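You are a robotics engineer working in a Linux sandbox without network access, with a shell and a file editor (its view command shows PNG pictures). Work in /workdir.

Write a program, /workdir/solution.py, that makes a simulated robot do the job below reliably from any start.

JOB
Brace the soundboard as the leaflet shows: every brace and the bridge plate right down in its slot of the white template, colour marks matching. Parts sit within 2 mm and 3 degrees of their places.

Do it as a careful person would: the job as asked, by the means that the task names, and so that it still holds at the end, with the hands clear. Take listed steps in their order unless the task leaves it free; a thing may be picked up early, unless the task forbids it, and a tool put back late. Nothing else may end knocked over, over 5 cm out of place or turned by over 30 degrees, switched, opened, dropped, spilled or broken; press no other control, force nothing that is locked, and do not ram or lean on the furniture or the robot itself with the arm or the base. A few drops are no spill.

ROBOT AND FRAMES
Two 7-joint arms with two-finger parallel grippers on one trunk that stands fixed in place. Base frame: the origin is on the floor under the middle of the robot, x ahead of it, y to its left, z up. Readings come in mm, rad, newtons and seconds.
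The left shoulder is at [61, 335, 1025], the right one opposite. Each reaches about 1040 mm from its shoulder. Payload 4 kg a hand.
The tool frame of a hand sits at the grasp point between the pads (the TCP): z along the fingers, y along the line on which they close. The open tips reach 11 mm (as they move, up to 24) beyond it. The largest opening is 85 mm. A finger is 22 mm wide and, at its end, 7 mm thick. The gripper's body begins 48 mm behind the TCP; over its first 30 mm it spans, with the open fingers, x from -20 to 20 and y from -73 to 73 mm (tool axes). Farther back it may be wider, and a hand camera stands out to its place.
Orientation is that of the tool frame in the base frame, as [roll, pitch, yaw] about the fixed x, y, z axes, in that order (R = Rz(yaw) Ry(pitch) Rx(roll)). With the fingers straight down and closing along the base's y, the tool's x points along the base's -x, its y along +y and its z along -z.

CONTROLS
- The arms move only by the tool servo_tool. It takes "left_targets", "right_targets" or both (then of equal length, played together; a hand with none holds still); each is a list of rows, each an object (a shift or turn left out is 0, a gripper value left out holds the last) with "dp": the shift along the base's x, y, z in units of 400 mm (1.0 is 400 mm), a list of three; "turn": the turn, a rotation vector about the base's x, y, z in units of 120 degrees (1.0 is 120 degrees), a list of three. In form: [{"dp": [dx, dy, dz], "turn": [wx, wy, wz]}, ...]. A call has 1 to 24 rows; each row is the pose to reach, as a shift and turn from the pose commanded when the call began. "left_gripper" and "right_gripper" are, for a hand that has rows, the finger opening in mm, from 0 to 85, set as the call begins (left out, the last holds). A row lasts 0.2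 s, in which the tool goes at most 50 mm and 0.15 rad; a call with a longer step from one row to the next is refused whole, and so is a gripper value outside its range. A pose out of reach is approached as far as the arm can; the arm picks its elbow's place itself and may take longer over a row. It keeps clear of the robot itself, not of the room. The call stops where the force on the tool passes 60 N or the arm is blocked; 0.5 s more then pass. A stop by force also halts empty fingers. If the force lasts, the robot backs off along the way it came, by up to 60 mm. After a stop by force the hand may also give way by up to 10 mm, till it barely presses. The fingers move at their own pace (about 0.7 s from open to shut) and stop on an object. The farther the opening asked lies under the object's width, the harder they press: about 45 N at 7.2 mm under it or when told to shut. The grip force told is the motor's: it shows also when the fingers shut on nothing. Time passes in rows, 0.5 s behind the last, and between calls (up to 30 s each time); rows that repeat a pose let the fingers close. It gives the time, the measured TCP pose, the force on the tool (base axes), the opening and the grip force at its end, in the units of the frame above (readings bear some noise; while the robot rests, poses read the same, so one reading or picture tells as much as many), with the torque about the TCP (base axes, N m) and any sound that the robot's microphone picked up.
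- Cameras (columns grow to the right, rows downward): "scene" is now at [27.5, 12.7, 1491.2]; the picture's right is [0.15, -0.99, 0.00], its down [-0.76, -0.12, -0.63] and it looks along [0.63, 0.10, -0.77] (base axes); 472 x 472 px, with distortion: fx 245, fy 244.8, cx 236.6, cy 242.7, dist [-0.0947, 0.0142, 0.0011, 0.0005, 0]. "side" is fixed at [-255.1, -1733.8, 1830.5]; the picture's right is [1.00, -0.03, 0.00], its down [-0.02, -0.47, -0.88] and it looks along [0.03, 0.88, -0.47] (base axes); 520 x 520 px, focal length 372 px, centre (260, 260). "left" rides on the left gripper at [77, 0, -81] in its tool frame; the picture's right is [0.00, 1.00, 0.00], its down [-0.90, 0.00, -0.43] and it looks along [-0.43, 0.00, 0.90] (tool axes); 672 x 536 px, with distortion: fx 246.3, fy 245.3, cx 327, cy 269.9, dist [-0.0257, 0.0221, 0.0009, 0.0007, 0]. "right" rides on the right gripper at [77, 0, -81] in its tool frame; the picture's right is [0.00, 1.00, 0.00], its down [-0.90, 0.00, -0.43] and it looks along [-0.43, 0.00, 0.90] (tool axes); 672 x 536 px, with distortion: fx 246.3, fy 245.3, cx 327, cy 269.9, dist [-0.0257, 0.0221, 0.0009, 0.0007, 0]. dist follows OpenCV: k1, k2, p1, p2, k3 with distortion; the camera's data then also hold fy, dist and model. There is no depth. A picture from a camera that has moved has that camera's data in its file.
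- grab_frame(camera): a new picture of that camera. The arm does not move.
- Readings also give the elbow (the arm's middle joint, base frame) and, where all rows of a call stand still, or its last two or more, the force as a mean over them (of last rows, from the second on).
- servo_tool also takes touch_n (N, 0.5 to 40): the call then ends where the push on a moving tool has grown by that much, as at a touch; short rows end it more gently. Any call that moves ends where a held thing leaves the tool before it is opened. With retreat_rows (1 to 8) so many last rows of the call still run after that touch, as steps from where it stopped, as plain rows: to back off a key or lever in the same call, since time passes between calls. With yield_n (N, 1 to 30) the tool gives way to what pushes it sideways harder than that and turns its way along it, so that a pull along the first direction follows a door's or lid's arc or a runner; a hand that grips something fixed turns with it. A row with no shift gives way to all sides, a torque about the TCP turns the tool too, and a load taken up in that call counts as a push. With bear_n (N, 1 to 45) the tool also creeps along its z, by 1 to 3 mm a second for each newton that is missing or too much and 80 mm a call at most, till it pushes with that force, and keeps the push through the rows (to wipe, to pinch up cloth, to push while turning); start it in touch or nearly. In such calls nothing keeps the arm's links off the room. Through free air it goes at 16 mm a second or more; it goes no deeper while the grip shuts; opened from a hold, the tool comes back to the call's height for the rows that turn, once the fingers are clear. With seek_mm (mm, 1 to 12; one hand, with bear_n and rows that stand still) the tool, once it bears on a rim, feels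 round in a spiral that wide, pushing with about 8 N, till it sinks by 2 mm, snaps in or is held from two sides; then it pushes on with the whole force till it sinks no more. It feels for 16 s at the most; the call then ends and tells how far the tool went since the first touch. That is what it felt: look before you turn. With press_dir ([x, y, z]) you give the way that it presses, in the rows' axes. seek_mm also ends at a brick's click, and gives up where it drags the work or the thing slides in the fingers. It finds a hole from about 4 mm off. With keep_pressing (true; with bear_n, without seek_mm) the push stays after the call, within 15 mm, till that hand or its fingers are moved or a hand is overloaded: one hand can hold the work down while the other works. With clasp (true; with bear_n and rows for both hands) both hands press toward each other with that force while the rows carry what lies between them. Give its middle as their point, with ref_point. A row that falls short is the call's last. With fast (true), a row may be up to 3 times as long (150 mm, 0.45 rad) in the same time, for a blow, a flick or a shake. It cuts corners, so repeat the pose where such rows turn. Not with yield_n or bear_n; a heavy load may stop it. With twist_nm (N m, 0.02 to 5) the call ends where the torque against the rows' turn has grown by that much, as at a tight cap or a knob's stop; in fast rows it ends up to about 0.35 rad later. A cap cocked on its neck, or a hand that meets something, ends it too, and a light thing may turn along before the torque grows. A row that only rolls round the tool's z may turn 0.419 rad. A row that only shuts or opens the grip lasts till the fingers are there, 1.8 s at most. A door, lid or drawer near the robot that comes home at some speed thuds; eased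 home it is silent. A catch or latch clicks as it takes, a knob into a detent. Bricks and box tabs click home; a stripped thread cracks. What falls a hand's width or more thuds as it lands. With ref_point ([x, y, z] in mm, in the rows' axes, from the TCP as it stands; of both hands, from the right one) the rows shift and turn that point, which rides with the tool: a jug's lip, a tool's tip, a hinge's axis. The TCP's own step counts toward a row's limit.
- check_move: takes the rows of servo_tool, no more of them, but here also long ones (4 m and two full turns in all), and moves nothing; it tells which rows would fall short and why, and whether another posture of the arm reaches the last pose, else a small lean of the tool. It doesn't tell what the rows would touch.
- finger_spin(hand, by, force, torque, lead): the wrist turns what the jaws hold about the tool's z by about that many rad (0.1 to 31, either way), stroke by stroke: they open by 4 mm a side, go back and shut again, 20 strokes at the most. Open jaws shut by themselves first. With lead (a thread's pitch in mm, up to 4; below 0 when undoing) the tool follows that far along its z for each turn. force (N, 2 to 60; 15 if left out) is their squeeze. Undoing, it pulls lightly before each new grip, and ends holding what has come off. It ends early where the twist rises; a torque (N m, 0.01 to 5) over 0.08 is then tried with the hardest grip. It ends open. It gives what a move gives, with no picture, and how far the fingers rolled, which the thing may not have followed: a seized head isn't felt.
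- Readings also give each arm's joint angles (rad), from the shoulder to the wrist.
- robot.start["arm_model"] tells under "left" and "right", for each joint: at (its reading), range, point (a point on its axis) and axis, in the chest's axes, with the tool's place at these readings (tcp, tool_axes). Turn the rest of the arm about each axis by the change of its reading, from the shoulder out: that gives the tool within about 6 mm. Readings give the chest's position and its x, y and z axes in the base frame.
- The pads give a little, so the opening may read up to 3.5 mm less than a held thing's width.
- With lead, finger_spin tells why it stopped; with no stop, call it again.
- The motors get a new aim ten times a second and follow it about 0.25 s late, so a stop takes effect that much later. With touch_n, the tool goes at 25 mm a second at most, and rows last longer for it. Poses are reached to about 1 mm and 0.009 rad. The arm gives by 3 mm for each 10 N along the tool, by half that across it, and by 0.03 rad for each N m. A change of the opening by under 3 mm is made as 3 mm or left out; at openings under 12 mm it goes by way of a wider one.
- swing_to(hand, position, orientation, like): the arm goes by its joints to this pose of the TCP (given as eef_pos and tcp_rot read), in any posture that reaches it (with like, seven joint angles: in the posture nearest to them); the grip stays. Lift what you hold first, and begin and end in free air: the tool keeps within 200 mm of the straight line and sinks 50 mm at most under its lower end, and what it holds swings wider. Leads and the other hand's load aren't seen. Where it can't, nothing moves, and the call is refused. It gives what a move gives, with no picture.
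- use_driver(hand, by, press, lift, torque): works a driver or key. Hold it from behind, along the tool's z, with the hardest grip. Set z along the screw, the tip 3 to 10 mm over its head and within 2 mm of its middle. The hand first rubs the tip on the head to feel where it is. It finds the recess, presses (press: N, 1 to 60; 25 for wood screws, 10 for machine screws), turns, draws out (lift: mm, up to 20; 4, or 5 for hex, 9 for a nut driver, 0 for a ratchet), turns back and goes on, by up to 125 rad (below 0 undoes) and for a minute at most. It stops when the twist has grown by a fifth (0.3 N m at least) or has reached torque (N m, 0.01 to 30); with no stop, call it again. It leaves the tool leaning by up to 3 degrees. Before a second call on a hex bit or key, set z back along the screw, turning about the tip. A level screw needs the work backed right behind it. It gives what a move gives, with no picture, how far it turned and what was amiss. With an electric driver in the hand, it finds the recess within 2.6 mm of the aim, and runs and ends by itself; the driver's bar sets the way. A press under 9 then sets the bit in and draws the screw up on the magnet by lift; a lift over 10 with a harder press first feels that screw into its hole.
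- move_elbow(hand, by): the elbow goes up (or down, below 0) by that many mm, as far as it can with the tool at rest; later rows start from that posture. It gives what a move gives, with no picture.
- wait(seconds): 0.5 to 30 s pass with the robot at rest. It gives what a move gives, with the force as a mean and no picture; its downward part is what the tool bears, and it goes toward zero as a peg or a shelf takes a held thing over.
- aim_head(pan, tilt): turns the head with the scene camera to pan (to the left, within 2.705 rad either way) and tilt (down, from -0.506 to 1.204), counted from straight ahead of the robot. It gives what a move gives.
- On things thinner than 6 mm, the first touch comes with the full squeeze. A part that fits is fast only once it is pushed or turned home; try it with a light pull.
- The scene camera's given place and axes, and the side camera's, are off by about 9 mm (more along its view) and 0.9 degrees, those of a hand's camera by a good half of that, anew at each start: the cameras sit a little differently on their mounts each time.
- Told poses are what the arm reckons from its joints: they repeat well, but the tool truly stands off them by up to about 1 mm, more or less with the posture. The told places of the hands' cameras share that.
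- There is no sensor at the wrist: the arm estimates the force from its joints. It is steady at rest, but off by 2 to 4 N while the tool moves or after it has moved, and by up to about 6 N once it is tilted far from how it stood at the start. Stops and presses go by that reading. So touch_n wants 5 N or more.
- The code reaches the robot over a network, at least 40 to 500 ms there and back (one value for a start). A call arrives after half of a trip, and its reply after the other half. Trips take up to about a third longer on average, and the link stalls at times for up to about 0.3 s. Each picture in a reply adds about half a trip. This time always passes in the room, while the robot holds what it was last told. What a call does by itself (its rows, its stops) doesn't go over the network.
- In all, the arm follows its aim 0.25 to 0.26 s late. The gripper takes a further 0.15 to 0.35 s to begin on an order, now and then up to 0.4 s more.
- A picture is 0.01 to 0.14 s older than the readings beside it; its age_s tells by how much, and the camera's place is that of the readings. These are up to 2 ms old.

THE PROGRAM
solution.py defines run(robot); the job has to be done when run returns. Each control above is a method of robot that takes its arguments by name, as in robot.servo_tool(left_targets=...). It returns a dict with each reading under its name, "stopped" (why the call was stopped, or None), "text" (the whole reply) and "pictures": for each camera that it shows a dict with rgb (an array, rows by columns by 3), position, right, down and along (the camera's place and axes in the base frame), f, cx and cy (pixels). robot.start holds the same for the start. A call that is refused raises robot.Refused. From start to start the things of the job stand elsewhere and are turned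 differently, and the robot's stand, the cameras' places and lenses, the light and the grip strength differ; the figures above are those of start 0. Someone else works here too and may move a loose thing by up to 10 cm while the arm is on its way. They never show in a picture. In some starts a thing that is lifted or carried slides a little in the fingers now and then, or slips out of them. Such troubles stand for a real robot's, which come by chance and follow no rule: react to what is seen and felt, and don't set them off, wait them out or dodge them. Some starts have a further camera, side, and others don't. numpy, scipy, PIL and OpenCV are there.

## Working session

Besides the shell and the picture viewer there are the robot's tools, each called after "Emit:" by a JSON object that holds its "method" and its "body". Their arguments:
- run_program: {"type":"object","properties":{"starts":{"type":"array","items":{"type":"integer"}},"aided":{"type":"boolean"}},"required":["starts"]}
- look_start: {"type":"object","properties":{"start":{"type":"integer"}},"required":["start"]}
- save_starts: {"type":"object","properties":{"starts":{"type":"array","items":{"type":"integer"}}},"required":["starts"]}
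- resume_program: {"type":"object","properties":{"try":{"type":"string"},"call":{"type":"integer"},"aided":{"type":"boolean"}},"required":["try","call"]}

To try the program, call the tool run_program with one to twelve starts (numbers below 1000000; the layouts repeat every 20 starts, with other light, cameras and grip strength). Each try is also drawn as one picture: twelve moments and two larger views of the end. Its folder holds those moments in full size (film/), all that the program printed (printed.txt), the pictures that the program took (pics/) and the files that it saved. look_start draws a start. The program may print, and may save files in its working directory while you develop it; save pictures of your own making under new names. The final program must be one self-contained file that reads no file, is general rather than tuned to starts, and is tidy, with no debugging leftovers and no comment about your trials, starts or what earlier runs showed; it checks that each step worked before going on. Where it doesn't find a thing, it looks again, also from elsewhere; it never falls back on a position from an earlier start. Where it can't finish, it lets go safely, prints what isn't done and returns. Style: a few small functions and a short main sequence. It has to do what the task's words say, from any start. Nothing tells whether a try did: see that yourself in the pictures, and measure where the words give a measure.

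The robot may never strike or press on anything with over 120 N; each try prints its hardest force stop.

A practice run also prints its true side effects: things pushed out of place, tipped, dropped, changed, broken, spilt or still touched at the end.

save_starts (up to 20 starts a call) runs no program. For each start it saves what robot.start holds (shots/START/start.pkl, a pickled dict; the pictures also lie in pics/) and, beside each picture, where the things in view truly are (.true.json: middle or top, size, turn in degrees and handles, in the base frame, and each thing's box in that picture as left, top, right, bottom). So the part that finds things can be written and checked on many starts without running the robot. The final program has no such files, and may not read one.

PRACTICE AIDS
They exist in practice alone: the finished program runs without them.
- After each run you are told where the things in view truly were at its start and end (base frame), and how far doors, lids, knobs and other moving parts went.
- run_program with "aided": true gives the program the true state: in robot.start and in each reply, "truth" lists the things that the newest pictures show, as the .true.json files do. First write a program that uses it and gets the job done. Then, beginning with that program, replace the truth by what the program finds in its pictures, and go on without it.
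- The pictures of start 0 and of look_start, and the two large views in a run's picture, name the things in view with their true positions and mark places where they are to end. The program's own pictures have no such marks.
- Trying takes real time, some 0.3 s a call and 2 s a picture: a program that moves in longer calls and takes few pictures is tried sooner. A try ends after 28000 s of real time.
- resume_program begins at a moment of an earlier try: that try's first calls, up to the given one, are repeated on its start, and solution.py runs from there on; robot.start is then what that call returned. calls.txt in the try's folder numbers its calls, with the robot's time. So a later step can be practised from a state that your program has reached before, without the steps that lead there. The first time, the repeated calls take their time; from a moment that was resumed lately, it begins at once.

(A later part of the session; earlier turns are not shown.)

```bash
cd /workdir; ls; wc -l src/*.py; cat mk.sh; cat src/00_head.py src/10_geometry.py
```

```text
base_explore.py
dbg.py
ed.py
exp1.py
lib.py
mk.sh
old
pics
runs
sab.py
shots
solution.py
src
start0
v
x_settle.py
x_survey.py
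   47 src/00_head.py
  253 src/10_geometry.py
  139 src/20_vision.py
  115 src/30_detect.py
  137 src/40_hand.py
   34 src/50_setup.py
  413 src/60_job.py
 1138 total
#!/bin/sh
cd /workdir; cat src/*.py > lib.py; cat src/*.py $1 dbg.py > solution.py; python -c "import solution"
"""Brace a guitar soundboard: every brace and the bridge plate goes into its slot of the white template.

Lengths are in mm and angles in rad. A pose is a 4x4 matrix. The board's frame lies in the template's top, where
the two cross slots meet, with x toward the neck. A part's frame lies in the middle of its foot, with x along it.
"""
from collections import namedtuple
from contextlib import suppress
from itertools import product

import cv2
import numpy as np
from scipy import ndimage
from scipy.optimize import least_squares
from scipy.spatial.transform import Rotation

# The template's rim and windows: halves of symmetric outlines, outlines with a mirror twin, and single ones.
HALVED = """
    191.4,0 191.1,19 189.8,39 187.1,59.1 184.3,71.1 181.3,80.1 177.4,88.2 172.7,95 166.3,101.5 158.5,106.8
    150.3,110.8 141.3,113.6 132.3,115.1 122.2,115.5 106.9,113.7 68.4,104.3 56.3,103 44.3,103.6 32.1,106.3
    16.6,112.2 -23.4,134.2 -38.2,140.4 -51.1,144.5 -65.1,147.7 -79.7,149.5 -92.7,150 -106.3,149.3 -116.6,147.6
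    -126.7,145.1 -137.8,140.9 -147.6,135.8 -156.9,129.6 -167.4,120.5 -175,112.1 -181.3,103.6 -187.8,92.3
    -194.1,77.8 -198,65.3 -201.6,50.4 -204,35.9 -206,17.7 -206.6,0;
    20.1,0 20.7,3.2 22.9,6.4 61.8,48.2 64.5,49.9 67.7,50.7 71.5,50 119.8,29.6 122.5,28 124.5,25.6 125.6,22.2
    125.8,0;
    154.6,0 154.6,69.6 155.6,73.2 157.9,75.9 160.7,77.3 164.1,77.7 167.9,76.3 170.7,73.4 173.2,66.4 176.1,51.1
    178.1,34.2 179.1,16.5 179.3,0"""
PAIRED = """
    -100.6,131.4 -98.3,135.7 -93.8,138.1 -84.5,138 -74.1,137 -59.8,134.5 -52.4,132.1 -49.1,128.3 -48.4,124.3
    -49.4,121 -50.9,118.8 -68.1,102.8 -71.3,101.1 -75.2,101 -77.8,102.1 -80,103.7 -98.5,123.6 -100.3,126.7;
    -3.2,109.3 -0.6,105.9 0.1,103 -0.1,100.5 -1.9,96.9 -34.8,66.3 -39,64.7 -43.2,65.5 -46.3,67.6 -53,75.1
    -54.2,77.8 -54.4,81 -53.5,83.9 -51.7,86.4 -21.5,114.4 -17.3,115.7 -13.6,115.2;
    92.7,97.8 100.2,100.1 115.9,103 120.6,102.3 123.4,99.9 125,97.5 125.7,94.1 125.7,67.3 125.2,62.6 122.7,58.8
    118.7,56.9 114.2,57.3 94,65.8 90.8,68.1 89.1,71.4 88.8,74.6 89.6,77.4 92.8,82 89.1,86.7 88.4,90.8 89.7,94.7;
    53.3,89.6 56.2,86.2 57,82.7 56.5,79.8 54.7,76.9 18.8,38.2 5.7,24.3 2.9,22.8 -0.8,22.2 -5.1,23.7 -19.2,38.7
    -20.8,42.8 -20.5,46.3 -18.6,49.7 18,83.7 18.6,84.7 19.4,89.8 22,93.2 25.1,94.7 28.3,95 40,92.3 50.2,91"""
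SINGLE = """
    -188.6,24 -185.8,24.6 -182.4,24 -179.7,22.4 -177.5,19.2 -125.7,-99.6 -121.5,-104.5 -120.9,-108.7
    -122.2,-112.8 -131.7,-123 -135.5,-125.7 -140.4,-126.2 -146.1,-122.8 -155.3,-115.7 -163.6,-107.4 -170.5,-98.4
    -177.4,-86.8 -182.9,-73.5 -187.3,-59.3 -190.8,-42.6 -193.3,-24.2 -194.3,-10.1 -194.4,6.1 -193.8,17.4
    -192.1,21.3;
    -110.1,94.3 -105.5,93.8 -102.4,91.6 -79,66.4 -76.8,63 -76.4,57.3 -76.4,-0.2 -77.8,-4.1 -80.6,-6.8 -82.7,-7.7
    -85.9,-8 -88.7,-7.3 -91.5,-5.2 -93.6,-1.5 -116.9,82.9 -117.2,87.6 -114.8,91.9;
    -138.9,125.8 -135.8,125.6 -132.9,124.2 -126.9,117.9 -125.4,114.1 -126.2,109.3 -129,106.1 -132.4,104.6
    -145.4,100.9 -146,99.7 -107.8,-38.5 -107.5,-42.1 -109,-45.7 -111.6,-48.2 -114.8,-49.4 -118.1,-49.2
    -120.7,-48.1 -122.8,-46 -124.4,-43.2 -162.4,43.7 -164.2,44.9 -177.9,39 -181.7,38.4 -184.8,39.1 -187,40.7
    -188.5,42.6 -189.6,45.9 -189.4,49.6 -184.7,67.6 -178.8,82.8 -172.8,94.3 -166.3,103.5 -160.3,110.1
    -149.7,119.9 -142.3,124.8"""

SLOT_DEPTH = 4.0
BOARD_HEIGHT = 27.0
TABLE_HEIGHT = 740.0
TABLE_ROOM = (190.0, 440.0)
TRAY_HEIGHT = 17.0
MARK = (-96.6, -67.3)
FINGER_TIP = 24.0
TIP_RETREAT = 2.5
CAMERA = (77.0, 0.0, -81.0)
WRIST = 309.5
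REACH = 715.0
MAP_SCALE = 0.6
UP = np.array([0.0, 0.0, 1.0])
DOWN = np.diag([-1.0, 1.0, -1.0, 1.0])

# Weights of red, green and blue under which a thing is brighter than what lies around it.
WHITE, WOOD, DARK, GREEN = (0, 0, 1), (1, 0, -0.8), (3, -6.5, 3), (0, 1, 0)


class Trouble(Exception):
    """A step did not work; it is worth another try."""


class Stuck(Exception):
    """The job cannot be carried on."""


# ---------------------------------------------------------------- geometry

def rigid(rotation, position):
    pose = np.eye(4)
    pose[:3, :3], pose[:3, 3] = rotation.as_matrix(), position
    return pose


def at(x=0.0, y=0.0, z=0.0, yaw=0.0, pitch=0.0, roll=0.0):
    return rigid(Rotation.from_euler("ZYX", [yaw, pitch, roll]), (x, y, z))


def nudge(six):
    return rigid(Rotation.from_rotvec(six[3:6]), six[:3])


def moved(pose, points):
    return np.asarray(points, float) @ pose[:3, :3].T + pose[:3, 3]


def raised(pose, height):
    return at(z=height) @ pose


def inverse(pose):
    return np.linalg.inv(pose)


def heading(pose):
    return np.arctan2(-pose[0, 1], pose[1, 1])


def turn_between(start, goal):
    return Rotation.from_matrix(goal[:3, :3] @ start[:3, :3].T).as_rotvec()


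def close(one, other, distance, angle):
    return np.linalg.norm((one - other)[:3, 3]) < distance and np.linalg.norm(turn_between(one, other)) < angle


def wrapped(angle):
    return (angle + np.pi) % (2 * np.pi) - np.pi


def unit(vectors):
    return vectors / np.maximum(np.linalg.norm(vectors, axis=-1, keepdims=True), 1e-9)


def edge_samples(start, end, outward, tint, spacing):
    """Rows of point, tangent, outward direction and colour weights along one edge."""
    start, end = np.asarray(start, float), np.asarray(end, float)
    length = np.linalg.norm(end - start)
    count = max(1, int(np.ceil(length / spacing)))
    points = start + (end - start) * ((np.arange(count) + 0.5) / count)[:, None]
    return np.stack([points] + [np.tile(row, (count, 1)) for row in (unit(end - start), outward, tint)], axis=1)


# ---------------------------------------------------------------- the template and the parts

def read_outlines(text):
    return [np.array([pair.split(",") for pair in outline.split()], float) for outline in text.split(";")]


def mirrored(outline):
    return outline[::-1] * (1, -1)


class Template:
    """The white template's outlines, each with the white on its left."""

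    def __init__(self):
        self.outlines = [np.vstack([half, mirrored(half)[1:-1]]) for half in read_outlines(HALVED)]
        self.outlines += read_outlines(PAIRED) + [mirrored(one) for one in read_outlines(PAIRED)]
        self.outlines += read_outlines(SINGLE)
        self.rim = self.outlines[0]
        corners = [np.c_[outline, np.zeros(len(outline))] for outline in self.outlines]
        self.samples = np.vstack([edge_samples(a, b, unit(np.cross(b - a, UP)), WHITE, 3.0)
                                  for ring in corners for a, b in zip(ring, np.roll(ring, -1, axis=0))])
        relief = cv2.fillPoly(np.zeros((500, 500)), [np.int32(self.rim * 1.05 + 250)], BOARD_HEIGHT)
        cv2.fillPoly(relief, [np.int32(window + 250) for window in self.outlines[1:]], BOARD_HEIGHT - SLOT_DEPTH)
        self.relief = cv2.dilate(relief, np.ones((3, 3)))

    def edges(self, eye):
        return self.samples

    def drawing(self, yaw, scale, half):
        """How bright the board is from above: table 0, wood 0.5, template 1."""
        image = np.zeros((2 * half + 1, 2 * half + 1), np.float32)
        slots = [moved(slot, part.footprint)[:, :2] for part, slot in JOB]
        for index, outline in enumerate(self.outlines + slots):
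            corners = outline @ at(yaw=yaw)[:2, :2].T * scale + half
            cv2.fillPoly(image, [np.int32(corners * 16)], 0.5 if index else 1.0, shift=4)
        return cv2.GaussianBlur(image, (0, 0), 1.0)


class Part:
    """A convex prism: `ring` is one end face, counterclockwise about `sweep`, which leads to the other.

    It counts as seen where the share `clear` of its edges shows. The fingertips hold it `bite` above its foot.
    `mark` is the colour channel of its mark, which shows from above at y = `stripe`.
    """

    def __init__(self, name, ring, sweep, tint, clear, bite, mark=None):
        self.name, self.tint, self.clear, self.bite, self.mark = name, tint, clear, bite, mark
        self.kind, self.frame, self.stripe = self, np.eye(4), 0.0
        self.ring, self.sweep = ring, sweep = np.array(ring, float), np.array(sweep, float)
        self.corners = np.vstack([ring, ring + sweep])
        self.length, self.width, self.height = np.ptp(self.corners, axis=0)
        self.footprint = self.corners[self.corners[:, 2] < 0.1]
        self.footprint = self.footprint[np.argsort(np.arctan2(self.footprint[:, 1], self.footprint[:, 0]))]
        self.roof = np.array(sorted((x, z) for x, _, z in self.corners if x > 0 and z > 0.1))
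        after, axis = np.roll(ring, -1, axis=0), unit(sweep)
        sides = unit(np.cross(after - ring, axis))
        self.creases = []
        for index, (a, b, side) in enumerate(zip(ring, after, sides)):
            self.creases += [(a, b, side, -axis), (a + sweep, b + sweep, side, axis),
                             (a, a + sweep, side, sides[index - 1])]

    def lying(self, side):
        """This part on its side, as a shape of its own; its `frame` is the pose of the standing `kind` in it."""
        frame = at(y=side * self.height / 2, z=self.width / 2, roll=side * np.pi / 2)
        shape = Part(self.name, moved(frame, self.ring), frame[:3, :3] @ self.sweep, self.tint, self.clear, 1.2, self.mark)
        shape.kind, shape.frame, shape.stripe = self, frame, side * (2.7 - self.height / 2)
        return shape

    def edges(self, eye):
        """The outline as seen from `eye`, and the ends of the colour mark."""
        rows = [edge_samples(a, b, one + other, self.tint, min(3.0, np.linalg.norm(b - a) / 6))
                for a, b, one, other in self.creases if ((eye - a) @ one > 0) != ((eye - a) @ other > 0)]
        if self.mark is not None:
            rows += [edge_samples(*[(x, self.stripe + y, self.height) for y in (-2.2, 2.2)], (toward, 0, 0), GREEN, 1.0)
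                     for x, toward in zip(MARK, (1, -1))]
        return np.vstack(rows)


def brace(name, length, width, height, flat, toe, mark=None):
    """A brace with a flat top of that length, tapering to `toe` mm high at its ends."""
    profile = [(-length, 0), (-length, toe), (-flat, height), (flat, height), (length, toe), (length, 0)]
    return Part(name, [(x / 2, -width / 2, z) for x, z in profile], (0, width, 0), WOOD, 0.55, 3.0, mark)


def slot(x, y, degrees):
    return at(x, y, -SLOT_DEPTH, np.radians(degrees))


PLATE = Part("bridge plate", [(-58, 14, 0), (-29.5, -14, 0), (29.5, -14, 0), (58, 14, 0)], (0, 0, 3), DARK, 0.45, -3.5)
RED = brace("red cross brace", 290, 8, 15, 200, 5, mark=0)
BLUE = brace("blue cross brace", 290, 8, 15, 200, 5, mark=2)
THICK = brace("thick upper brace", 180.5, 12, 16, 93, 5.3)
LONG_BAR = brace("long tone bar", 168.4, 7, 13, 90, 4.8)
SHORT_BAR = brace("short tone bar", 132, 7, 13, 66, 4.8)
SHORT = brace("short brace", 47.8, 6.4, 11, 20, 5.6)
TRAY = brace("plate's tray", 110, 56, 11, 109, 11)

# The leaflet's order. Colour marks lie on a part's -x side; so does the board's middle for the short braces.
JOB = [(PLATE, slot(-53.9, 0, 90)), (RED, slot(-20.4, -21.85, 47)), (BLUE, slot(-20.4, 21.85, -47)),
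       (THICK, slot(140.15, 0, 90)), (LONG_BAR, slot(-110.3, 14.9, -74.5)), (SHORT_BAR, slot(-144.2, -27.5, -66.4)),
       (SHORT, slot(-46.75, 106.85, 43)), (SHORT, slot(-12.75, 70.95, 43)), (SHORT, slot(102.6, 49.55, -22.8)),
       (SHORT, slot(-46.75, -106.85, -43)), (SHORT, slot(-12.75, -70.95, -43)), (SHORT, slot(102.6, -49.55, 22.8))]
TEMPLATE = Template()
Thing = namedtuple("Thing", "part pose")


def overlap(one, other):
    """Whether two things lie along each other in the same place."""
    short, long = sorted((one, other), key=lambda thing: thing.part.length)
    x, y, _ = moved(inverse(long.pose) @ short.pose, np.outer((-0.3, 0, 0.3), (short.part.length, 0, 0))).T
    return np.sum((np.abs(x) < long.part.length / 2) & (np.abs(y) < 0.8 * long.part.width)) > 1


class Bench:
    """What is known of the workplace: the board's pose, the filled slots, the loose parts and the plate's tray."""

    def __init__(self, board):
        self.board, self.table = board, board[2, 3] - BOARD_HEIGHT
        self.filled, self.loose, self.trays = [], [], []

    def empty(self, part):
        return [index for index, (kind, _) in enumerate(JOB) if kind is part and index not in self.filled]

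    def seats(self, part):
        """The empty slots' numbers, each with the ways round that the part may go in."""
        turns = (0, np.pi) if part.mark is None and part is not PLATE else (0,)
        return [(index, JOB[index][1] @ at(yaw=turn)) for index in self.empty(part) for turn in turns]

    def known(self, part):
        return [thing for thing in self.loose if thing.part.kind is part]

    def learn(self, things):
        self.loose = [one for one in self.loose if not any(overlap(one, new) for new in things)] + things

    def placed(self):
        return [Thing(JOB[index][0], self.board @ JOB[index][1]) for index in self.filled]

    def things(self):
        return self.placed() + self.trays + self.loose

    def ground(self, points, but=None):
        """The height of the table, the board or any thing `but` that one at each point."""
        x, y, _ = np.int32(moved(inverse(self.board), points).T + 250).clip(0, 499)
        heights = self.table + TEMPLATE.relief[y, x]
        for part, pose in (thing for thing in self.things() if thing is not but):
            x, y, _ = moved(inverse(pose), points).T
            roof = pose[2, 3] + pose[2, 0] * x + np.interp(np.abs(x), *part.roof.T)
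            heights = np.maximum(heights, roof * (np.abs(x) < part.length / 2 + 1) * (np.abs(y) < part.width / 2 + 1))
        return heights

    def settled(self, part, pose):
        """The pose in which the part comes to rest there."""
        along, slopes = np.linspace(-0.5, 0.5, 61) * part.length, np.linspace(-0.6, 0.6, 121)
        heights = self.ground(moved(pose, np.outer(along, (1, 0, 0))))
        levels = (heights - np.outer(slopes, along)).max(axis=1)
        return at(*pose[:2, 3], levels.min(), heading(pose), -np.arctan(slopes[levels.argmin()]))

    def freedom(self, part, pose):
        """How far off a resting part may be, along and about its axes: on the table or the tray it lies flat."""
        if self.on_table(pose) or self.on_tray(part, pose):
            return 5, 5, 0.5, 0.002, 0.002, 0.05
        return 5, 5, 3, 0.1 if part is PLATE else 0.02, 5 / part.length, 0.05

    def on_table(self, pose):
        return pose[2, 3] < self.table + 2.5

    def on_tray(self, part, pose):
        return part is PLATE and abs(pose[2, 3] - self.table - TRAY_HEIGHT) < 3 and pose[2, 2] > 0.999
```

```bash
cd /workdir; cat src/20_vision.py src/30_detect.py
```

```text
# ---------------------------------------------------------------- seeing

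class View:
    """One picture of a hand camera, with the camera's and the hand's pose."""

    def __init__(self, picture, mount, tool, gap):
        self.rgb = picture["rgb"].astype(np.float32)
        axes = np.column_stack([picture["right"], picture["down"], picture["along"]])
        self.told = rigid(Rotation.from_matrix(axes), tool[:3, 3]) @ at(0, -34.3, -106.4)
        self.camera = self.told @ mount
        self.focal = np.array([picture["f"], picture.get("fy", picture["f"])])
        self.centre = np.array([picture["cx"], picture["cy"]])
        self.lens = picture.get("dist", np.zeros(5))
        self.tool, self.gap = tool, gap

    def pixels(self, points):
        local = (points - self.camera[:3, 3]) @ self.camera[:3, :3]
        depth = np.maximum(local[..., 2], 0.3 * np.linalg.norm(local, axis=-1))
        x, y = local[..., 0] / depth, local[..., 1] / depth
        k1, k2, p1, p2, k3 = self.lens
        r2 = x * x + y * y
        radial = 1 + r2 * (k1 + r2 * (k2 + r2 * k3))
        bent = [x * radial + 2 * p1 * x * y + p2 * (r2 + 2 * x * x), y * radial + 2 * p2 * x * y + p1 * (r2 + 2 * y * y)]
        return np.stack(bent, axis=-1) * self.focal + self.centre

    def shows(self, pixels):
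        """Whether these pixels lie inside the picture and off the gripper."""
        offset = pixels - self.pixels(moved(self.tool, (11, 0, FINGER_TIP)))
        aside, below = np.abs(offset[..., 0]), offset[..., 1]
        gripper = (below > -5) & (aside < 1.15 * self.gap + 45 + 1.2 * below)
        between = (aside < 0.8 * self.gap) & (below < max(182 - self.gap, 150))
        inside = ((pixels > 5) & (pixels < np.array(self.rgb.shape[1::-1]) - 6)).all(axis=-1)
        return inside & (between | ~gripper)

    def colours(self, pixels):
        if not pixels.size:
            return np.zeros(pixels.shape[:2] + (3,))
        return cv2.remap(self.rgb, pixels.astype(np.float32), None, cv2.INTER_CUBIC, borderMode=cv2.BORDER_REPLICATE)

    def from_above(self, middle, half, scale):
        """The level plane through `middle` as an image (x to the right, y down), its points and what of it is seen."""
        steps = np.arange(-int(half * scale), int(half * scale) + 1) / scale
        points = np.stack(np.meshgrid(steps, steps, [0.0]), axis=-1)[:, :, 0] + middle
        pixels = self.pixels(points)
        return self.colours(pixels), points, self.shows(pixels)

    def find_edges(self, thing, pose, reach):
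        """Match the thing's edge points in sight with the picture's edges, up to `reach` pixels away."""
        samples = thing.edges(moved(inverse(pose), self.camera[:3, 3]))
        points, tangents, outward, tints = samples[self.shows(self.pixels(moved(pose, samples[:, 0])))].transpose(1, 0, 2)
        pixels = self.pixels(moved(pose, points))
        along = unit(self.pixels(moved(pose, points + 0.1 * tangents)) - pixels)
        normals = along[:, ::-1] * (1, -1)
        normals *= np.sign(((self.pixels(moved(pose, points + 0.1 * outward)) - pixels) * normals).sum(1))[:, None]
        steps = np.arange(-int(4 * reach) - 8, int(4 * reach) + 9) / 4
        line = pixels[:, None] + normals[:, None] * steps[:, None]
        profile = sum(self.colours(line + side * along[:, None]) for side in (-1, 0, 1)) / 3
        slope = -4 * ndimage.gaussian_filter1d(np.einsum("nsc,nc->ns", profile, tints), 3, axis=1, order=1)
        peaks = (slope >= np.roll(slope, 1, 1)) & (slope > np.roll(slope, -1, 1)) & (np.abs(steps) <= reach)
        best = (peaks * slope * np.exp(-0.7 * (steps / reach) ** 2)).argmax(axis=1).clip(1, len(steps) - 2)
        rows = np.arange(len(best))
        before, top, after = (slope[rows, best + k] for k in (-1, 0, 1))
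        offsets = steps[best] + 0.125 * (before - after) / np.minimum(before - 2 * top + after, -1e-6)
        trust = np.clip((top - 2) / 10, 0, 1) * peaks[rows, best]
        return Edges(self, points, pixels + normals * np.where(trust > 0, offsets, 0)[:, None], normals, trust,
                     np.abs(tangents[:, 0]) < 0.8, (tints != GREEN).any(axis=1))


Edges = namedtuple("Edges", "view points pixels normals trust across outline")
Fit = namedtuple("Fit", "pose share exactness")


def fit(thing, pose, views, spread, reaches=(6, 4, 3, 2, 2)):
    """The pose at which the thing's edges best meet the pictures', the share of them that do, and how exactly.

    `spread` tells how far the given pose may be off: along and about the thing's own axes. The seventh unknown
    is the number of pixels by which blur makes the outline look larger. The share is the lesser of those for the
    edges along and across the thing.
    """
    def misses(seven):
        return np.concatenate([((one.view.pixels(moved(pose @ nudge(seven), one.points)) - one.pixels) * one.normals).sum(1)
                               + seven[6] * one.outline for one in found])

    seven, spread = np.zeros(7), np.r_[spread, 0.5]
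    tiny = np.diag([1e-3] * 3 + [1e-5] * 3 + [1e-3])
    for reach in reaches:
        found = [view.find_edges(thing, pose @ nudge(seven), reach) for view in views]
        trust = np.concatenate([one.trust for one in found])
        for _ in range(4):
            miss = misses(seven)
            slopes = np.column_stack([(misses(seven + step) - miss) / step.sum() for step in tiny])
            weights = trust / (1 + (miss / (0.25 * reach)) ** 2) / (0.35 * reach) ** 2
            stiffness = slopes.T @ (slopes * weights[:, None]) + np.diag(spread ** -2)
            seven = seven - np.linalg.solve(stiffness, slopes.T @ (weights * miss) + seven / spread ** 2)
    seven[6] = np.clip(seven[6], -0.5, 0.5)
    met, across = (np.abs(misses(seven)) < 1.2) & (trust > 0.15), np.concatenate([one.across for one in found])
    share = min(met[group].sum() / max(group.sum(), 5) for group in (across, ~across))
    return Fit(pose @ nudge(seven), share, trust @ np.exp(-1.4 * misses(seven) ** 2) / max(len(trust), 1))


def search_board(view, height):
    """Where the board looks to be in this picture, or None."""
    scale, half, best = 0.3, 68, (0.55, None)
    image, points, seen = view.from_above(np.r_[view.tool[:2, 3], height], 600, scale)
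    image = cv2.GaussianBlur(image.min(axis=2), (0, 0), 1.0)
    image[~seen] = image[seen].mean()
    for yaw in np.radians(np.arange(0, 360, 3)):
        match = cv2.matchTemplate(image, TEMPLATE.drawing(yaw, scale, half), cv2.TM_CCOEFF_NORMED)
        _, score, _, (column, row) = cv2.minMaxLoc(match)
        if score > best[0]:
            best = score, at(*points[row + half, column + half], yaw)
    return best[1]


def see_board(view, guess, clear=0.55):
    """The board's pose as this picture shows it, or None. The share `clear` of its edges has to show."""
    pose, share, _ = fit(TEMPLATE, guess, [view], (8, 8, 8, 0.02, 0.02, 0.04), (8, 5, 3, 2, 2))
    if share < clear and (guess := search_board(view, guess[2, 3])) is not None:
        pose, share, _ = fit(TEMPLATE, guess, [view], (15, 15, 30, 0.02, 0.02, 0.06), (8, 8, 6, 5, 3, 2, 2))
    return pose if share >= clear else None


def solve_mount(views, boards, touching):
    """The camera's true place on the hand, and the board's pose. In the last view the fingers may touch the board."""
    def misses(twelve):
        mount, board, rows = nudge(twelve[:6]), boards[0] @ nudge(twelve[6:]), []
        for view, seen in zip(views, boards):
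            patch = moved(inverse(seen), view.camera[:3, 3]) * (1, 1, 0) + [(70, 70, 0), (70, -70, 0), (-90, 0, 0)]
            seen = view.told @ mount @ inverse(view.camera) @ seen
            rows += [moved(seen, patch) - moved(board, patch)]
        felt = moved(inverse(seen) @ view.tool, (0, 0, FINGER_TIP))[2]
        return np.r_[np.ravel(rows), 10 * felt * touching, 150 * board[2, :2], 0.03 * twelve[:3], 10 * twelve[3:6]]

    twelve = least_squares(misses, np.zeros(12), x_scale=[1, 1, 1, 0.005, 0.005, 0.005] * 2).x
    if misses(twelve).std() > 0.8:
        raise Trouble("the views of the board disagree")
    return nudge(twelve[:6]), boards[0] @ nudge(twelve[6:])


# ---------------------------------------------------------------- finding loose parts

def disc(diameter):
    return cv2.getStructuringElement(cv2.MORPH_ELLIPSE, (int(diameter * MAP_SCALE) | 1,) * 2)


def likeness(view, middle, bench):
    """Maps of the level plane through `middle`: how much it looks like a brace, and like the plate; NaN where hidden."""
    def behind(corners, convex=False):
        eye = view.camera[:3, 3]
        shadow = eye + (corners - eye) * (middle[2] - eye[2]) / (corners[:, 2:] - eye[2])
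        shadow = np.int32(np.round((shadow - points[0, 0])[:, :2] * MAP_SCALE))
        return cv2.fillPoly(np.zeros(seen.shape, np.uint8), [cv2.convexHull(shadow) if convex else shadow], 1) > 0

    def outline(corners, level):
        return behind(moved(bench.board, np.c_[corners, np.full(len(corners), level)]))

    image, points, seen = view.from_above(middle, 400, MAP_SCALE)
    red, green, blue = cv2.GaussianBlur(image.clip(1), (0, 0), 0.5).transpose(2, 0, 1)
    warmth = np.log((red + 10) / (blue + 10))
    wood = (cv2.morphologyEx(warmth, cv2.MORPH_TOPHAT, disc(32)) - 0.08) / 0.15 * (red > 1.15 * blue)
    board = outline(TEMPLATE.rim * 0.99, 0)
    windows = seen & np.any([outline(window, 0) for window in TEMPLATE.outlines[1:]], axis=0)
    wood[board] = (warmth[board] - np.median(warmth[windows]) - 0.08) / 0.1 if windows.any() else 0
    brown = cv2.morphologyEx(np.uint8((red > 1.22 * green) & (red > 1.2 * blue) & (green < 135)), cv2.MORPH_CLOSE, disc(9))
    wood[cv2.dilate(cv2.erode(brown, disc(18)), disc(24)) > 0] = 0
    wood[(red + green < 1.18 * blue) & (blue > 90)] = 1
    hidden = ~board & (outline(TEMPLATE.rim * 1.06, 0) | outline(TEMPLATE.rim * 1.06, -BOARD_HEIGHT))
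    for part, pose in bench.placed():
        hidden |= ndimage.binary_dilation(behind(moved(pose, part.corners), True))
    return np.ma.array([cv2.morphologyEx(wood.clip(0, 1), cv2.MORPH_OPEN, disc(5)), brown], mask=[hidden | ~seen] * 2)


def strips(likely, middle, length, width):
    """Poses of the strips of about this size that stand out in a map; what is hidden counts half inside a strip."""
    def total(image, long, wide):
        return cv2.blur(image, (int(long * MAP_SCALE) | 1, int(wide * MAP_SCALE) | 1)) * long * wide

    half, found, poses = len(likely) // 2, [], []
    maps = np.float32([likely.filled(0.5), likely.filled(0)])
    for yaw in np.arange(0, np.pi, 9 / length):
        turn = cv2.getRotationMatrix2D((half, half), np.degrees(yaw), 1)
        inside, around = (cv2.warpAffine(image, turn, likely.shape) for image in maps)
        ends = (total(around, length + 22, width) - total(around, length + 6, width)) / (16 * width)
        sides = (total(around, length, width + 30) - total(around, length, width + 14)) / (16 * length)
        score = total(inside, length, width) / (length * width) - 0.7 * ends - 0.7 * sides
        for row, column in np.argwhere((score > 0.57) & (score == cv2.dilate(score, np.ones((9, 9))))):
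            found.append((score[row, column], at(*middle, yaw) @ at((column - half) / MAP_SCALE, (row - half) / MAP_SCALE)))
    for _, pose in sorted(found, key=lambda one: -one[0]):
        if not any(close(pose, other, 20, 4) for other in poses):
            poses.append(pose)
    return poses


def right_way_round(part, pose, views):
    """Whether the colour mark, or the plate's long side, is where this pose has it."""
    def colour(*spots):
        points = moved(pose, [(x, y + part.stripe, part.height) for x, y in spots])
        view = max(views, key=lambda one: (one.shows(one.pixels(points)).all(), -np.linalg.norm(one.camera[:3, 3] - points[0])))
        return view.colours(view.pixels(points)[None])[0].mean(axis=0)

    if part is PLATE:
        return (colour((-43, 8), (-39, 6), (39, 6), (43, 8)) - colour((-43, -8), (-47, -6), (47, -6), (43, -8))) @ DARK > 0
    mark = colour((-88, 0), (-82, 0), (-76, 0))
    return part.mark is None or mark[part.mark] > 1.45 * mark[1]


def guesses(views, middle, bench, kinds, fallen):
    """Shapes and poses that the colours suggest: as laid out, or also as `fallen` parts may lie."""
    for level in (0, 14, 28) if fallen else (0,):
        centre = np.r_[middle[:2], bench.table + level + 8]
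        wood, brown = np.ma.array([likeness(view, centre, bench) for view in views]).mean(axis=0)
        if level == 0 and PLATE in kinds:
            for rough in strips(brown, centre, TRAY.length, TRAY.width):
                yield PLATE, raised(rough, TRAY_HEIGHT - 8)
        for part in kinds:
            shapes = [part] + [part.lying(side) for side in (1, -1)[:1 + (part.mark is not None)] if fallen and part is not PLATE]
            likely, length = (brown, 0.8 * part.length) if part is PLATE else (wood, part.length)
            for rough in strips(likely, centre, length, part.width):
                pose = bench.settled(part, rough)
                if abs(pose[2, 3] - bench.table - level) < 12:
                    yield from product(shapes, [pose])


def spot(views, middle, bench, kinds, fallen):
    """Parts of these kinds, not known so far, that the views agree on; the longest and clearest first."""
    def judge(part, guess):
        pose, share, exactness = fit(part, guess, views, bench.freedom(part, guess), (9, 6, 4, 3, 2, 2)[not fallen:])
        good = min(share, (share + exactness) / 2) > part.clear and right_way_round(part, pose, views)
        return good * (share + exactness + part.length / 600 + (part.mark is not None)), Thing(part, pose)

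    found, things = [], []
    for part, rough in guesses(views, middle, bench, kinds, fallen):
        whole = np.any([view.shows(view.pixels(moved(rough, part.corners))) for view in views], axis=0).all()
        if whole and abs(rough[1, 3] - bench.board[1, 3]) < 560:
            found += [judge(part, rough), judge(part, rough @ at(yaw=np.pi))]
    braces = [thing for thing in bench.placed() if thing.part is not PLATE]
    for score, thing in sorted(found, key=lambda one: -one[0]):
        if score > 0 and not any(overlap(thing, other) for other in things + braces):
            rivals = [other for other in bench.loose if overlap(thing, other)]
            if all(other.part.kind is not thing.part.kind and judge(*other)[0] < score for other in rivals):
                things.append(thing)
    return things


def presence(views, board, index):
    """How much it looks as if this slot holds its part, from 0 to 1."""
    part, pose = JOB[index][0], board @ JOB[index][1]
    maps = [likeness(view, moved(pose, (0, 0, part.height)), Bench(board))[int(part is PLATE)] for view in views]
    likely = np.ma.array(maps).mean(axis=0).filled(1)
    steps = np.outer(np.linspace(-0.3, 0.3, 15) * part.length, pose[:2, 0])
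    columns, rows = np.int32(np.round(steps * MAP_SCALE)).T + len(likely) // 2
    return likely[rows, columns].mean()
```

```bash
cd /workdir; cat src/40_hand.py src/50_setup.py; cat dbg.py; cat sab.py
```

```text
# ---------------------------------------------------------------- moving

class Hand:
    """One arm with its gripper and camera. `tool` is the pose as read, `aim` the pose as commanded."""

    def __init__(self, robot, name):
        self.robot, self.name = robot, name
        self.side = 1 if name == "left" else -1
        self.shoulder = np.array([61.0, 335.0 * self.side, 1025.0])
        self.mount = np.eye(4)
        self.read(robot.start)
        self.aim, self.posture = self.tool, self.joints

    def read(self, reply):
        self.tool = rigid(Rotation.from_euler("xyz", reply[self.name + "_tcp_rot"]), reply[self.name + "_eef_pos"])
        self.gap, self.squeeze = reply[self.name + "_finger_gap"], reply[self.name + "_grasp_force"]
        self.joints = list(reply[self.name + "_joint angles"])

    def call(self, control, **arguments):
        try:
            reply = getattr(self.robot, control)(**arguments)
        except self.robot.Refused as refusal:
            raise Trouble(f"{control} was refused: {refusal}") from None
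        self.read(reply)
        return reply

    def stretch(self, pose):
        """The distance from shoulder to wrist, and its bearing."""
        line = moved(pose, (0, 0, -WRIST)) - self.shoulder
        return np.linalg.norm(line), np.arctan2(line[1], line[0])

    def twist(self, pose):
        """About what the last joint reads at this pose."""
        return wrapped(np.pi - self.side * (heading(pose) - self.stretch(pose)[1]))

    def reaches(self, pose):
        length = self.stretch(pose)[0]
        return length < REACH and (length < REACH - 60 or abs(self.twist(pose)) < 2.95)

    def play(self, poses, gap=None, **options):
        """Go through these poses, one a row; tells what stopped the arm, if anything."""
        if gap is not None:
            options[self.name + "_gripper"] = float(gap)
        for first in range(0, len(poses), 20):
            batch = poses[first:first + 20]
            rows = [{"dp": ((pose - self.aim)[:3, 3] / 400).tolist(),
                     "turn": (turn_between(self.aim, pose) / np.radians(120)).tolist()} for pose in batch]
            reply = self.call("servo_tool", **{self.name + "_targets": rows}, **options)
            self.aim = self.tool if reply["stopped"] or "out of reach" in reply["text"] else batch[-1]
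            if reply["stopped"] or not close(batch[-1], self.tool, 8, 0.05):
                return reply["stopped"] or "it fell short"
        return None

    def path(self, goal, turn, step):
        """Poses along a line to `goal`, turning by `turn` about the vertical; it bends where it leaves the reach."""
        start, poses = self.aim, []
        shift, tilt = (goal - start)[:3, 3], turn_between(start, at(yaw=-turn) @ goal)
        swing = 2 * WRIST * (abs(turn) * np.linalg.norm(start[:2, 2]) + np.linalg.norm(tilt))
        count = int(max((np.linalg.norm(shift) + swing) / step, (abs(turn) + np.linalg.norm(tilt)) / 0.14)) + 1
        for part in np.arange(1, count + 1) / count:
            pose = rigid(Rotation.from_rotvec(UP * turn * part) * Rotation.from_rotvec(tilt * part)
                         * Rotation.from_matrix(start[:3, :3]), start[:3, 3] + shift * part)
            length, bearing = self.stretch(pose)
            excess = max(length - max(REACH, self.stretch(start)[0], self.stretch(goal)[0]), 0)
            poses.append(at(-excess * np.cos(bearing), -excess * np.sin(bearing)) @ pose)
        return poses

    def slide(self, goal, step, **options):
        """Move straight to `goal`, turning the short way; tells what stopped the arm, if anything."""
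        return self.play(self.path(goal, wrapped(heading(goal) - heading(self.aim)), step), **options)

    def go(self, goal, gap=None, step=45.0):
        """Move through free air, turning whichever way the last joint has room for."""
        turn = wrapped(heading(goal) - heading(self.aim))
        now = self.joints[6] + wrapped(self.twist(self.aim) - self.joints[6])
        then = now - self.side * (turn - wrapped(self.stretch(goal)[1] - self.stretch(self.aim)[1]))
        if abs(then) > np.pi + 0.1 and not close(self.aim, goal, 60, 0.3):
            turn += self.side * np.sign(then) * 2 * np.pi
        stop = self.play(self.path(goal, turn, step), gap)
        if stop:
            raise Trouble(f"the {self.name} arm stopped: {stop}")

    def travel(self, goal, height, gap=None, front=np.inf):
        """Go up to `height`, across and down; what lies beyond x = `front` is left and entered straight."""
        start, end = (raised(pose, max(height - pose[2, 3], 0)) for pose in (self.aim, goal))
        inner = [at(min(front - pose[0, 3], 0)) @ pose for pose in (start, end)]
        for pose in [start] + inner + [end, goal]:
            if not close(pose, self.aim, 0.1, 0.001):
                self.go(pose, gap if pose is not start else None)

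    def feel_down(self, depth, force=6.0):
        """Sink until the hand or its load touches something; tells whether it did."""
        return self.slide(raised(self.aim, -depth), max(depth / 19, 1.5), touch_n=force)

    def set_gap(self, gap):
        self.play([self.aim], gap)

    def grip(self, width):
        self.set_gap(max(width - 7, 0))

    def holds(self, width):
        return -2.5 < self.gap - width < 1.5

    def rest(self):
        self.call("wait", seconds=0.5)

    def look(self):
        self.rest()
        return View(self.robot.grab_frame(camera=self.name)["pictures"][self.name], self.mount, self.tool, self.gap)

    def vantage(self, point, height, yaw):
        """A pose that has `point` under the camera; it leans back as far as it takes to be in reach."""
        bearing = np.arctan2(*(point - self.shoulder)[1::-1])
        poses = [at(*point, bearing, -lean) @ at(yaw=yaw + turn - bearing) @ at(x=50, z=height) @ DOWN
                 for lean in np.arange(0, 0.9, 0.1) for turn in (0, 0.35, -0.35)]
        return next(filter(self.reaches, poses), poses[-1])

    def let_go(self):
        """Set down whatever the hand holds, and lift the hand off the work."""
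        self.rest()
        if self.squeeze > 1.5 and self.gap > 2:
            self.feel_down(max(self.tool[2, 3] - TABLE_HEIGHT - FINGER_TIP, 1))
            self.set_gap(self.gap + 12)
        self.slide(raised(self.aim, 40), 20)
        self.aim = self.tool

    def park(self):
        """Wait high up beside the work, in the posture that the arm started in."""
        goal = at(400, 560 * self.side, 1010, np.pi / 2 * self.side) @ DOWN
        with suppress(Trouble):
            self.travel(goal, 930)
        if not close(self.tool, goal, 10, 0.1) or self.joints[1] < 0.1 or abs(self.joints[2]) > 1.3:
            angles = Rotation.from_matrix(goal[:3, :3]).as_euler("xyz")
            self.call("swing_to", hand=self.name, position=goal[:3, 3].tolist(), orientation=angles.tolist(), like=self.posture)
            self.aim = goal


# ---------------------------------------------------------------- getting ready

def find_board(hand):
    """Look over the table in front of the robot until the board shows."""
    for x, y in ((430, 40), (530, 40), (450, -150), (450, 200), (330, 40)):
        hand.travel(hand.vantage(np.array([x, y, TABLE_HEIGHT]), 290, 0.3 * hand.side), 1030, gap=0)
        board = see_board(hand.look(), at(x, y, TABLE_HEIGHT + BOARD_HEIGHT))
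        if board is not None:
            return at(*board[:2, 3], TABLE_HEIGHT + BOARD_HEIGHT, heading(board))
    raise Trouble("the soundboard was not found")


def calibrate(hand, board):
    """Learn how the camera sits on the hand by seeing the board from all round and touching it."""
    views, boards = [], []
    for x, y, yaw in ((-130, -40, 0.6), (-130, 0, 4.8), (0, -90, 3.4), (110, 0, 2.0)):
        hand.travel(hand.vantage(moved(board, (x * hand.side, y, 0)), 165, yaw * hand.side), board[2, 3] + 165, gap=0)
        view = hand.look()
        seen = see_board(view, board, 0.88)
        if seen is not None:
            views, boards = views + [view], boards + [seen]
    if len(views) < 3:
        raise Trouble("the board was not seen from enough sides")
    hand.mount, board = solve_mount(views, boards, False)
    hand.go(at(*moved(board, (-22, 0, FINGER_TIP + 20)), heading(board) + np.pi * (hand.side > 0)) @ DOWN)
    touched, view = hand.feel_down(42), hand.look()
    hand.go(raised(hand.aim, 60))
    seen = see_board(view, board)
    if not touched or seen is None:
        raise Trouble("the template was not felt")
    hand.mount, board = solve_mount(views + [view], boards + [seen], True)
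    return at(*board[:3, 3], heading(board))


# ---- practice wrapper
import pickle as _pickle, sys as _sys, traceback as _tb
np.set_printoptions(precision=2, suppress=True, linewidth=200)
_LOG = []
def _six(p): return np.r_[p[:3, 3], 1000 * Rotation.from_matrix(p[:3, :3]).as_rotvec()]
_look = Hand.look
def _look2(self):
    self.read(self.robot.wait(seconds=0.5))
    pic = self.robot.grab_frame(camera=self.name)
    truth = pic.get("truth"); pic = pic["pictures"][self.name]
    f = _sys._getframe(1); tags = []
    while f and len(tags) < 4:
        if not f.f_code.co_name.startswith("_"): tags.append(f.f_code.co_name)
        f = f.f_back
    _LOG.append(dict(hand=self.name, pic={k: v for k, v in pic.items() if k != "rgb"}, mount=self.mount, tool=self.tool,
                     gap=self.gap, tags=tags, truth=truth, notes={}, call=len(_CALLS)))
    v = View(pic, self.mount, self.tool, self.gap); v.index = len(_LOG) - 1
    return v
Hand.look = _look2
def note(**k): _LOG[-1]["notes"].update(k)
def log(*a, **k):
    with open('log.txt', 'a') as f: print(*a, **k, file=f)
_run = run
class _Proxy:
    def __init__(self, robot): self._robot, self.start, self.Refused, self.n = robot, robot.start, robot.Refused, 0
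    def __getattr__(self, name):
        def call(**k):
            r = getattr(self._robot, name)(**k); self.n += 1
            f = _sys._getframe(1); tags = []
            while f and len(tags) < 6:
                if not f.f_code.co_name.startswith("_"): tags.append(f.f_code.co_name)
                f = f.f_back
            _CALLS.append(dict(n=self.n, name=name, args=k, tags=tags, reply={a: b for a, b in r.items() if a != "pictures"}))
            return r
        return call
_CALLS = []
def run(robot):
    try: _run(_Proxy(robot))
    except Exception: _tb.print_exc(file=_sys.stdout)
    finally: _pickle.dump(_LOG, open("views.pkl", "wb")); _pickle.dump(_CALLS, open("calls.pkl", "wb"))


import random as _random
_SAB = dict(p=0.35, left=4, lying=0.7)
_hover = Job.hover
def _hover2(self, part, held, seat):
    if _SAB["left"] > 0 and _random.random() < _SAB["p"]:
        _SAB["left"] -= 1
        hand, width = self.hand, self.hand.gap
        goal = raised(self.bench.board @ seat @ held, SLOT_DEPTH + 20)
        share = _random.uniform(0.0, 1.0)
        turn = wrapped(heading(goal) - heading(hand.aim))
        mid = at(*(hand.aim[:2, 3] + share * (goal - hand.aim)[:2, 3]), goal[2, 3], turn * share) @ at(*-hand.aim[:3, 3]) @ hand.aim
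        mid[0, 3] = min(mid[0, 3], self.bench.board[0, 3] + 175 - max(part.length / 2, 100))
        self.travel(mid, held[2, 3] + 20, radius=part.length / 2)
        if _random.random() < _SAB["lying"] and width < 20:
            hand.slide(raised(hand.aim, 10) @ at(roll=_random.choice((-.7, .7))), 45)
            hand.set_gap(width + 14); hand.slide(raised(mid, 25), 45)
        else:
            hand.set_gap(width + 10)
        hand.set_gap(width - 4)
        raise Trouble("SABOTAGE")
    return _hover(self, part, held, seat)
Job.hover = _hover2
```

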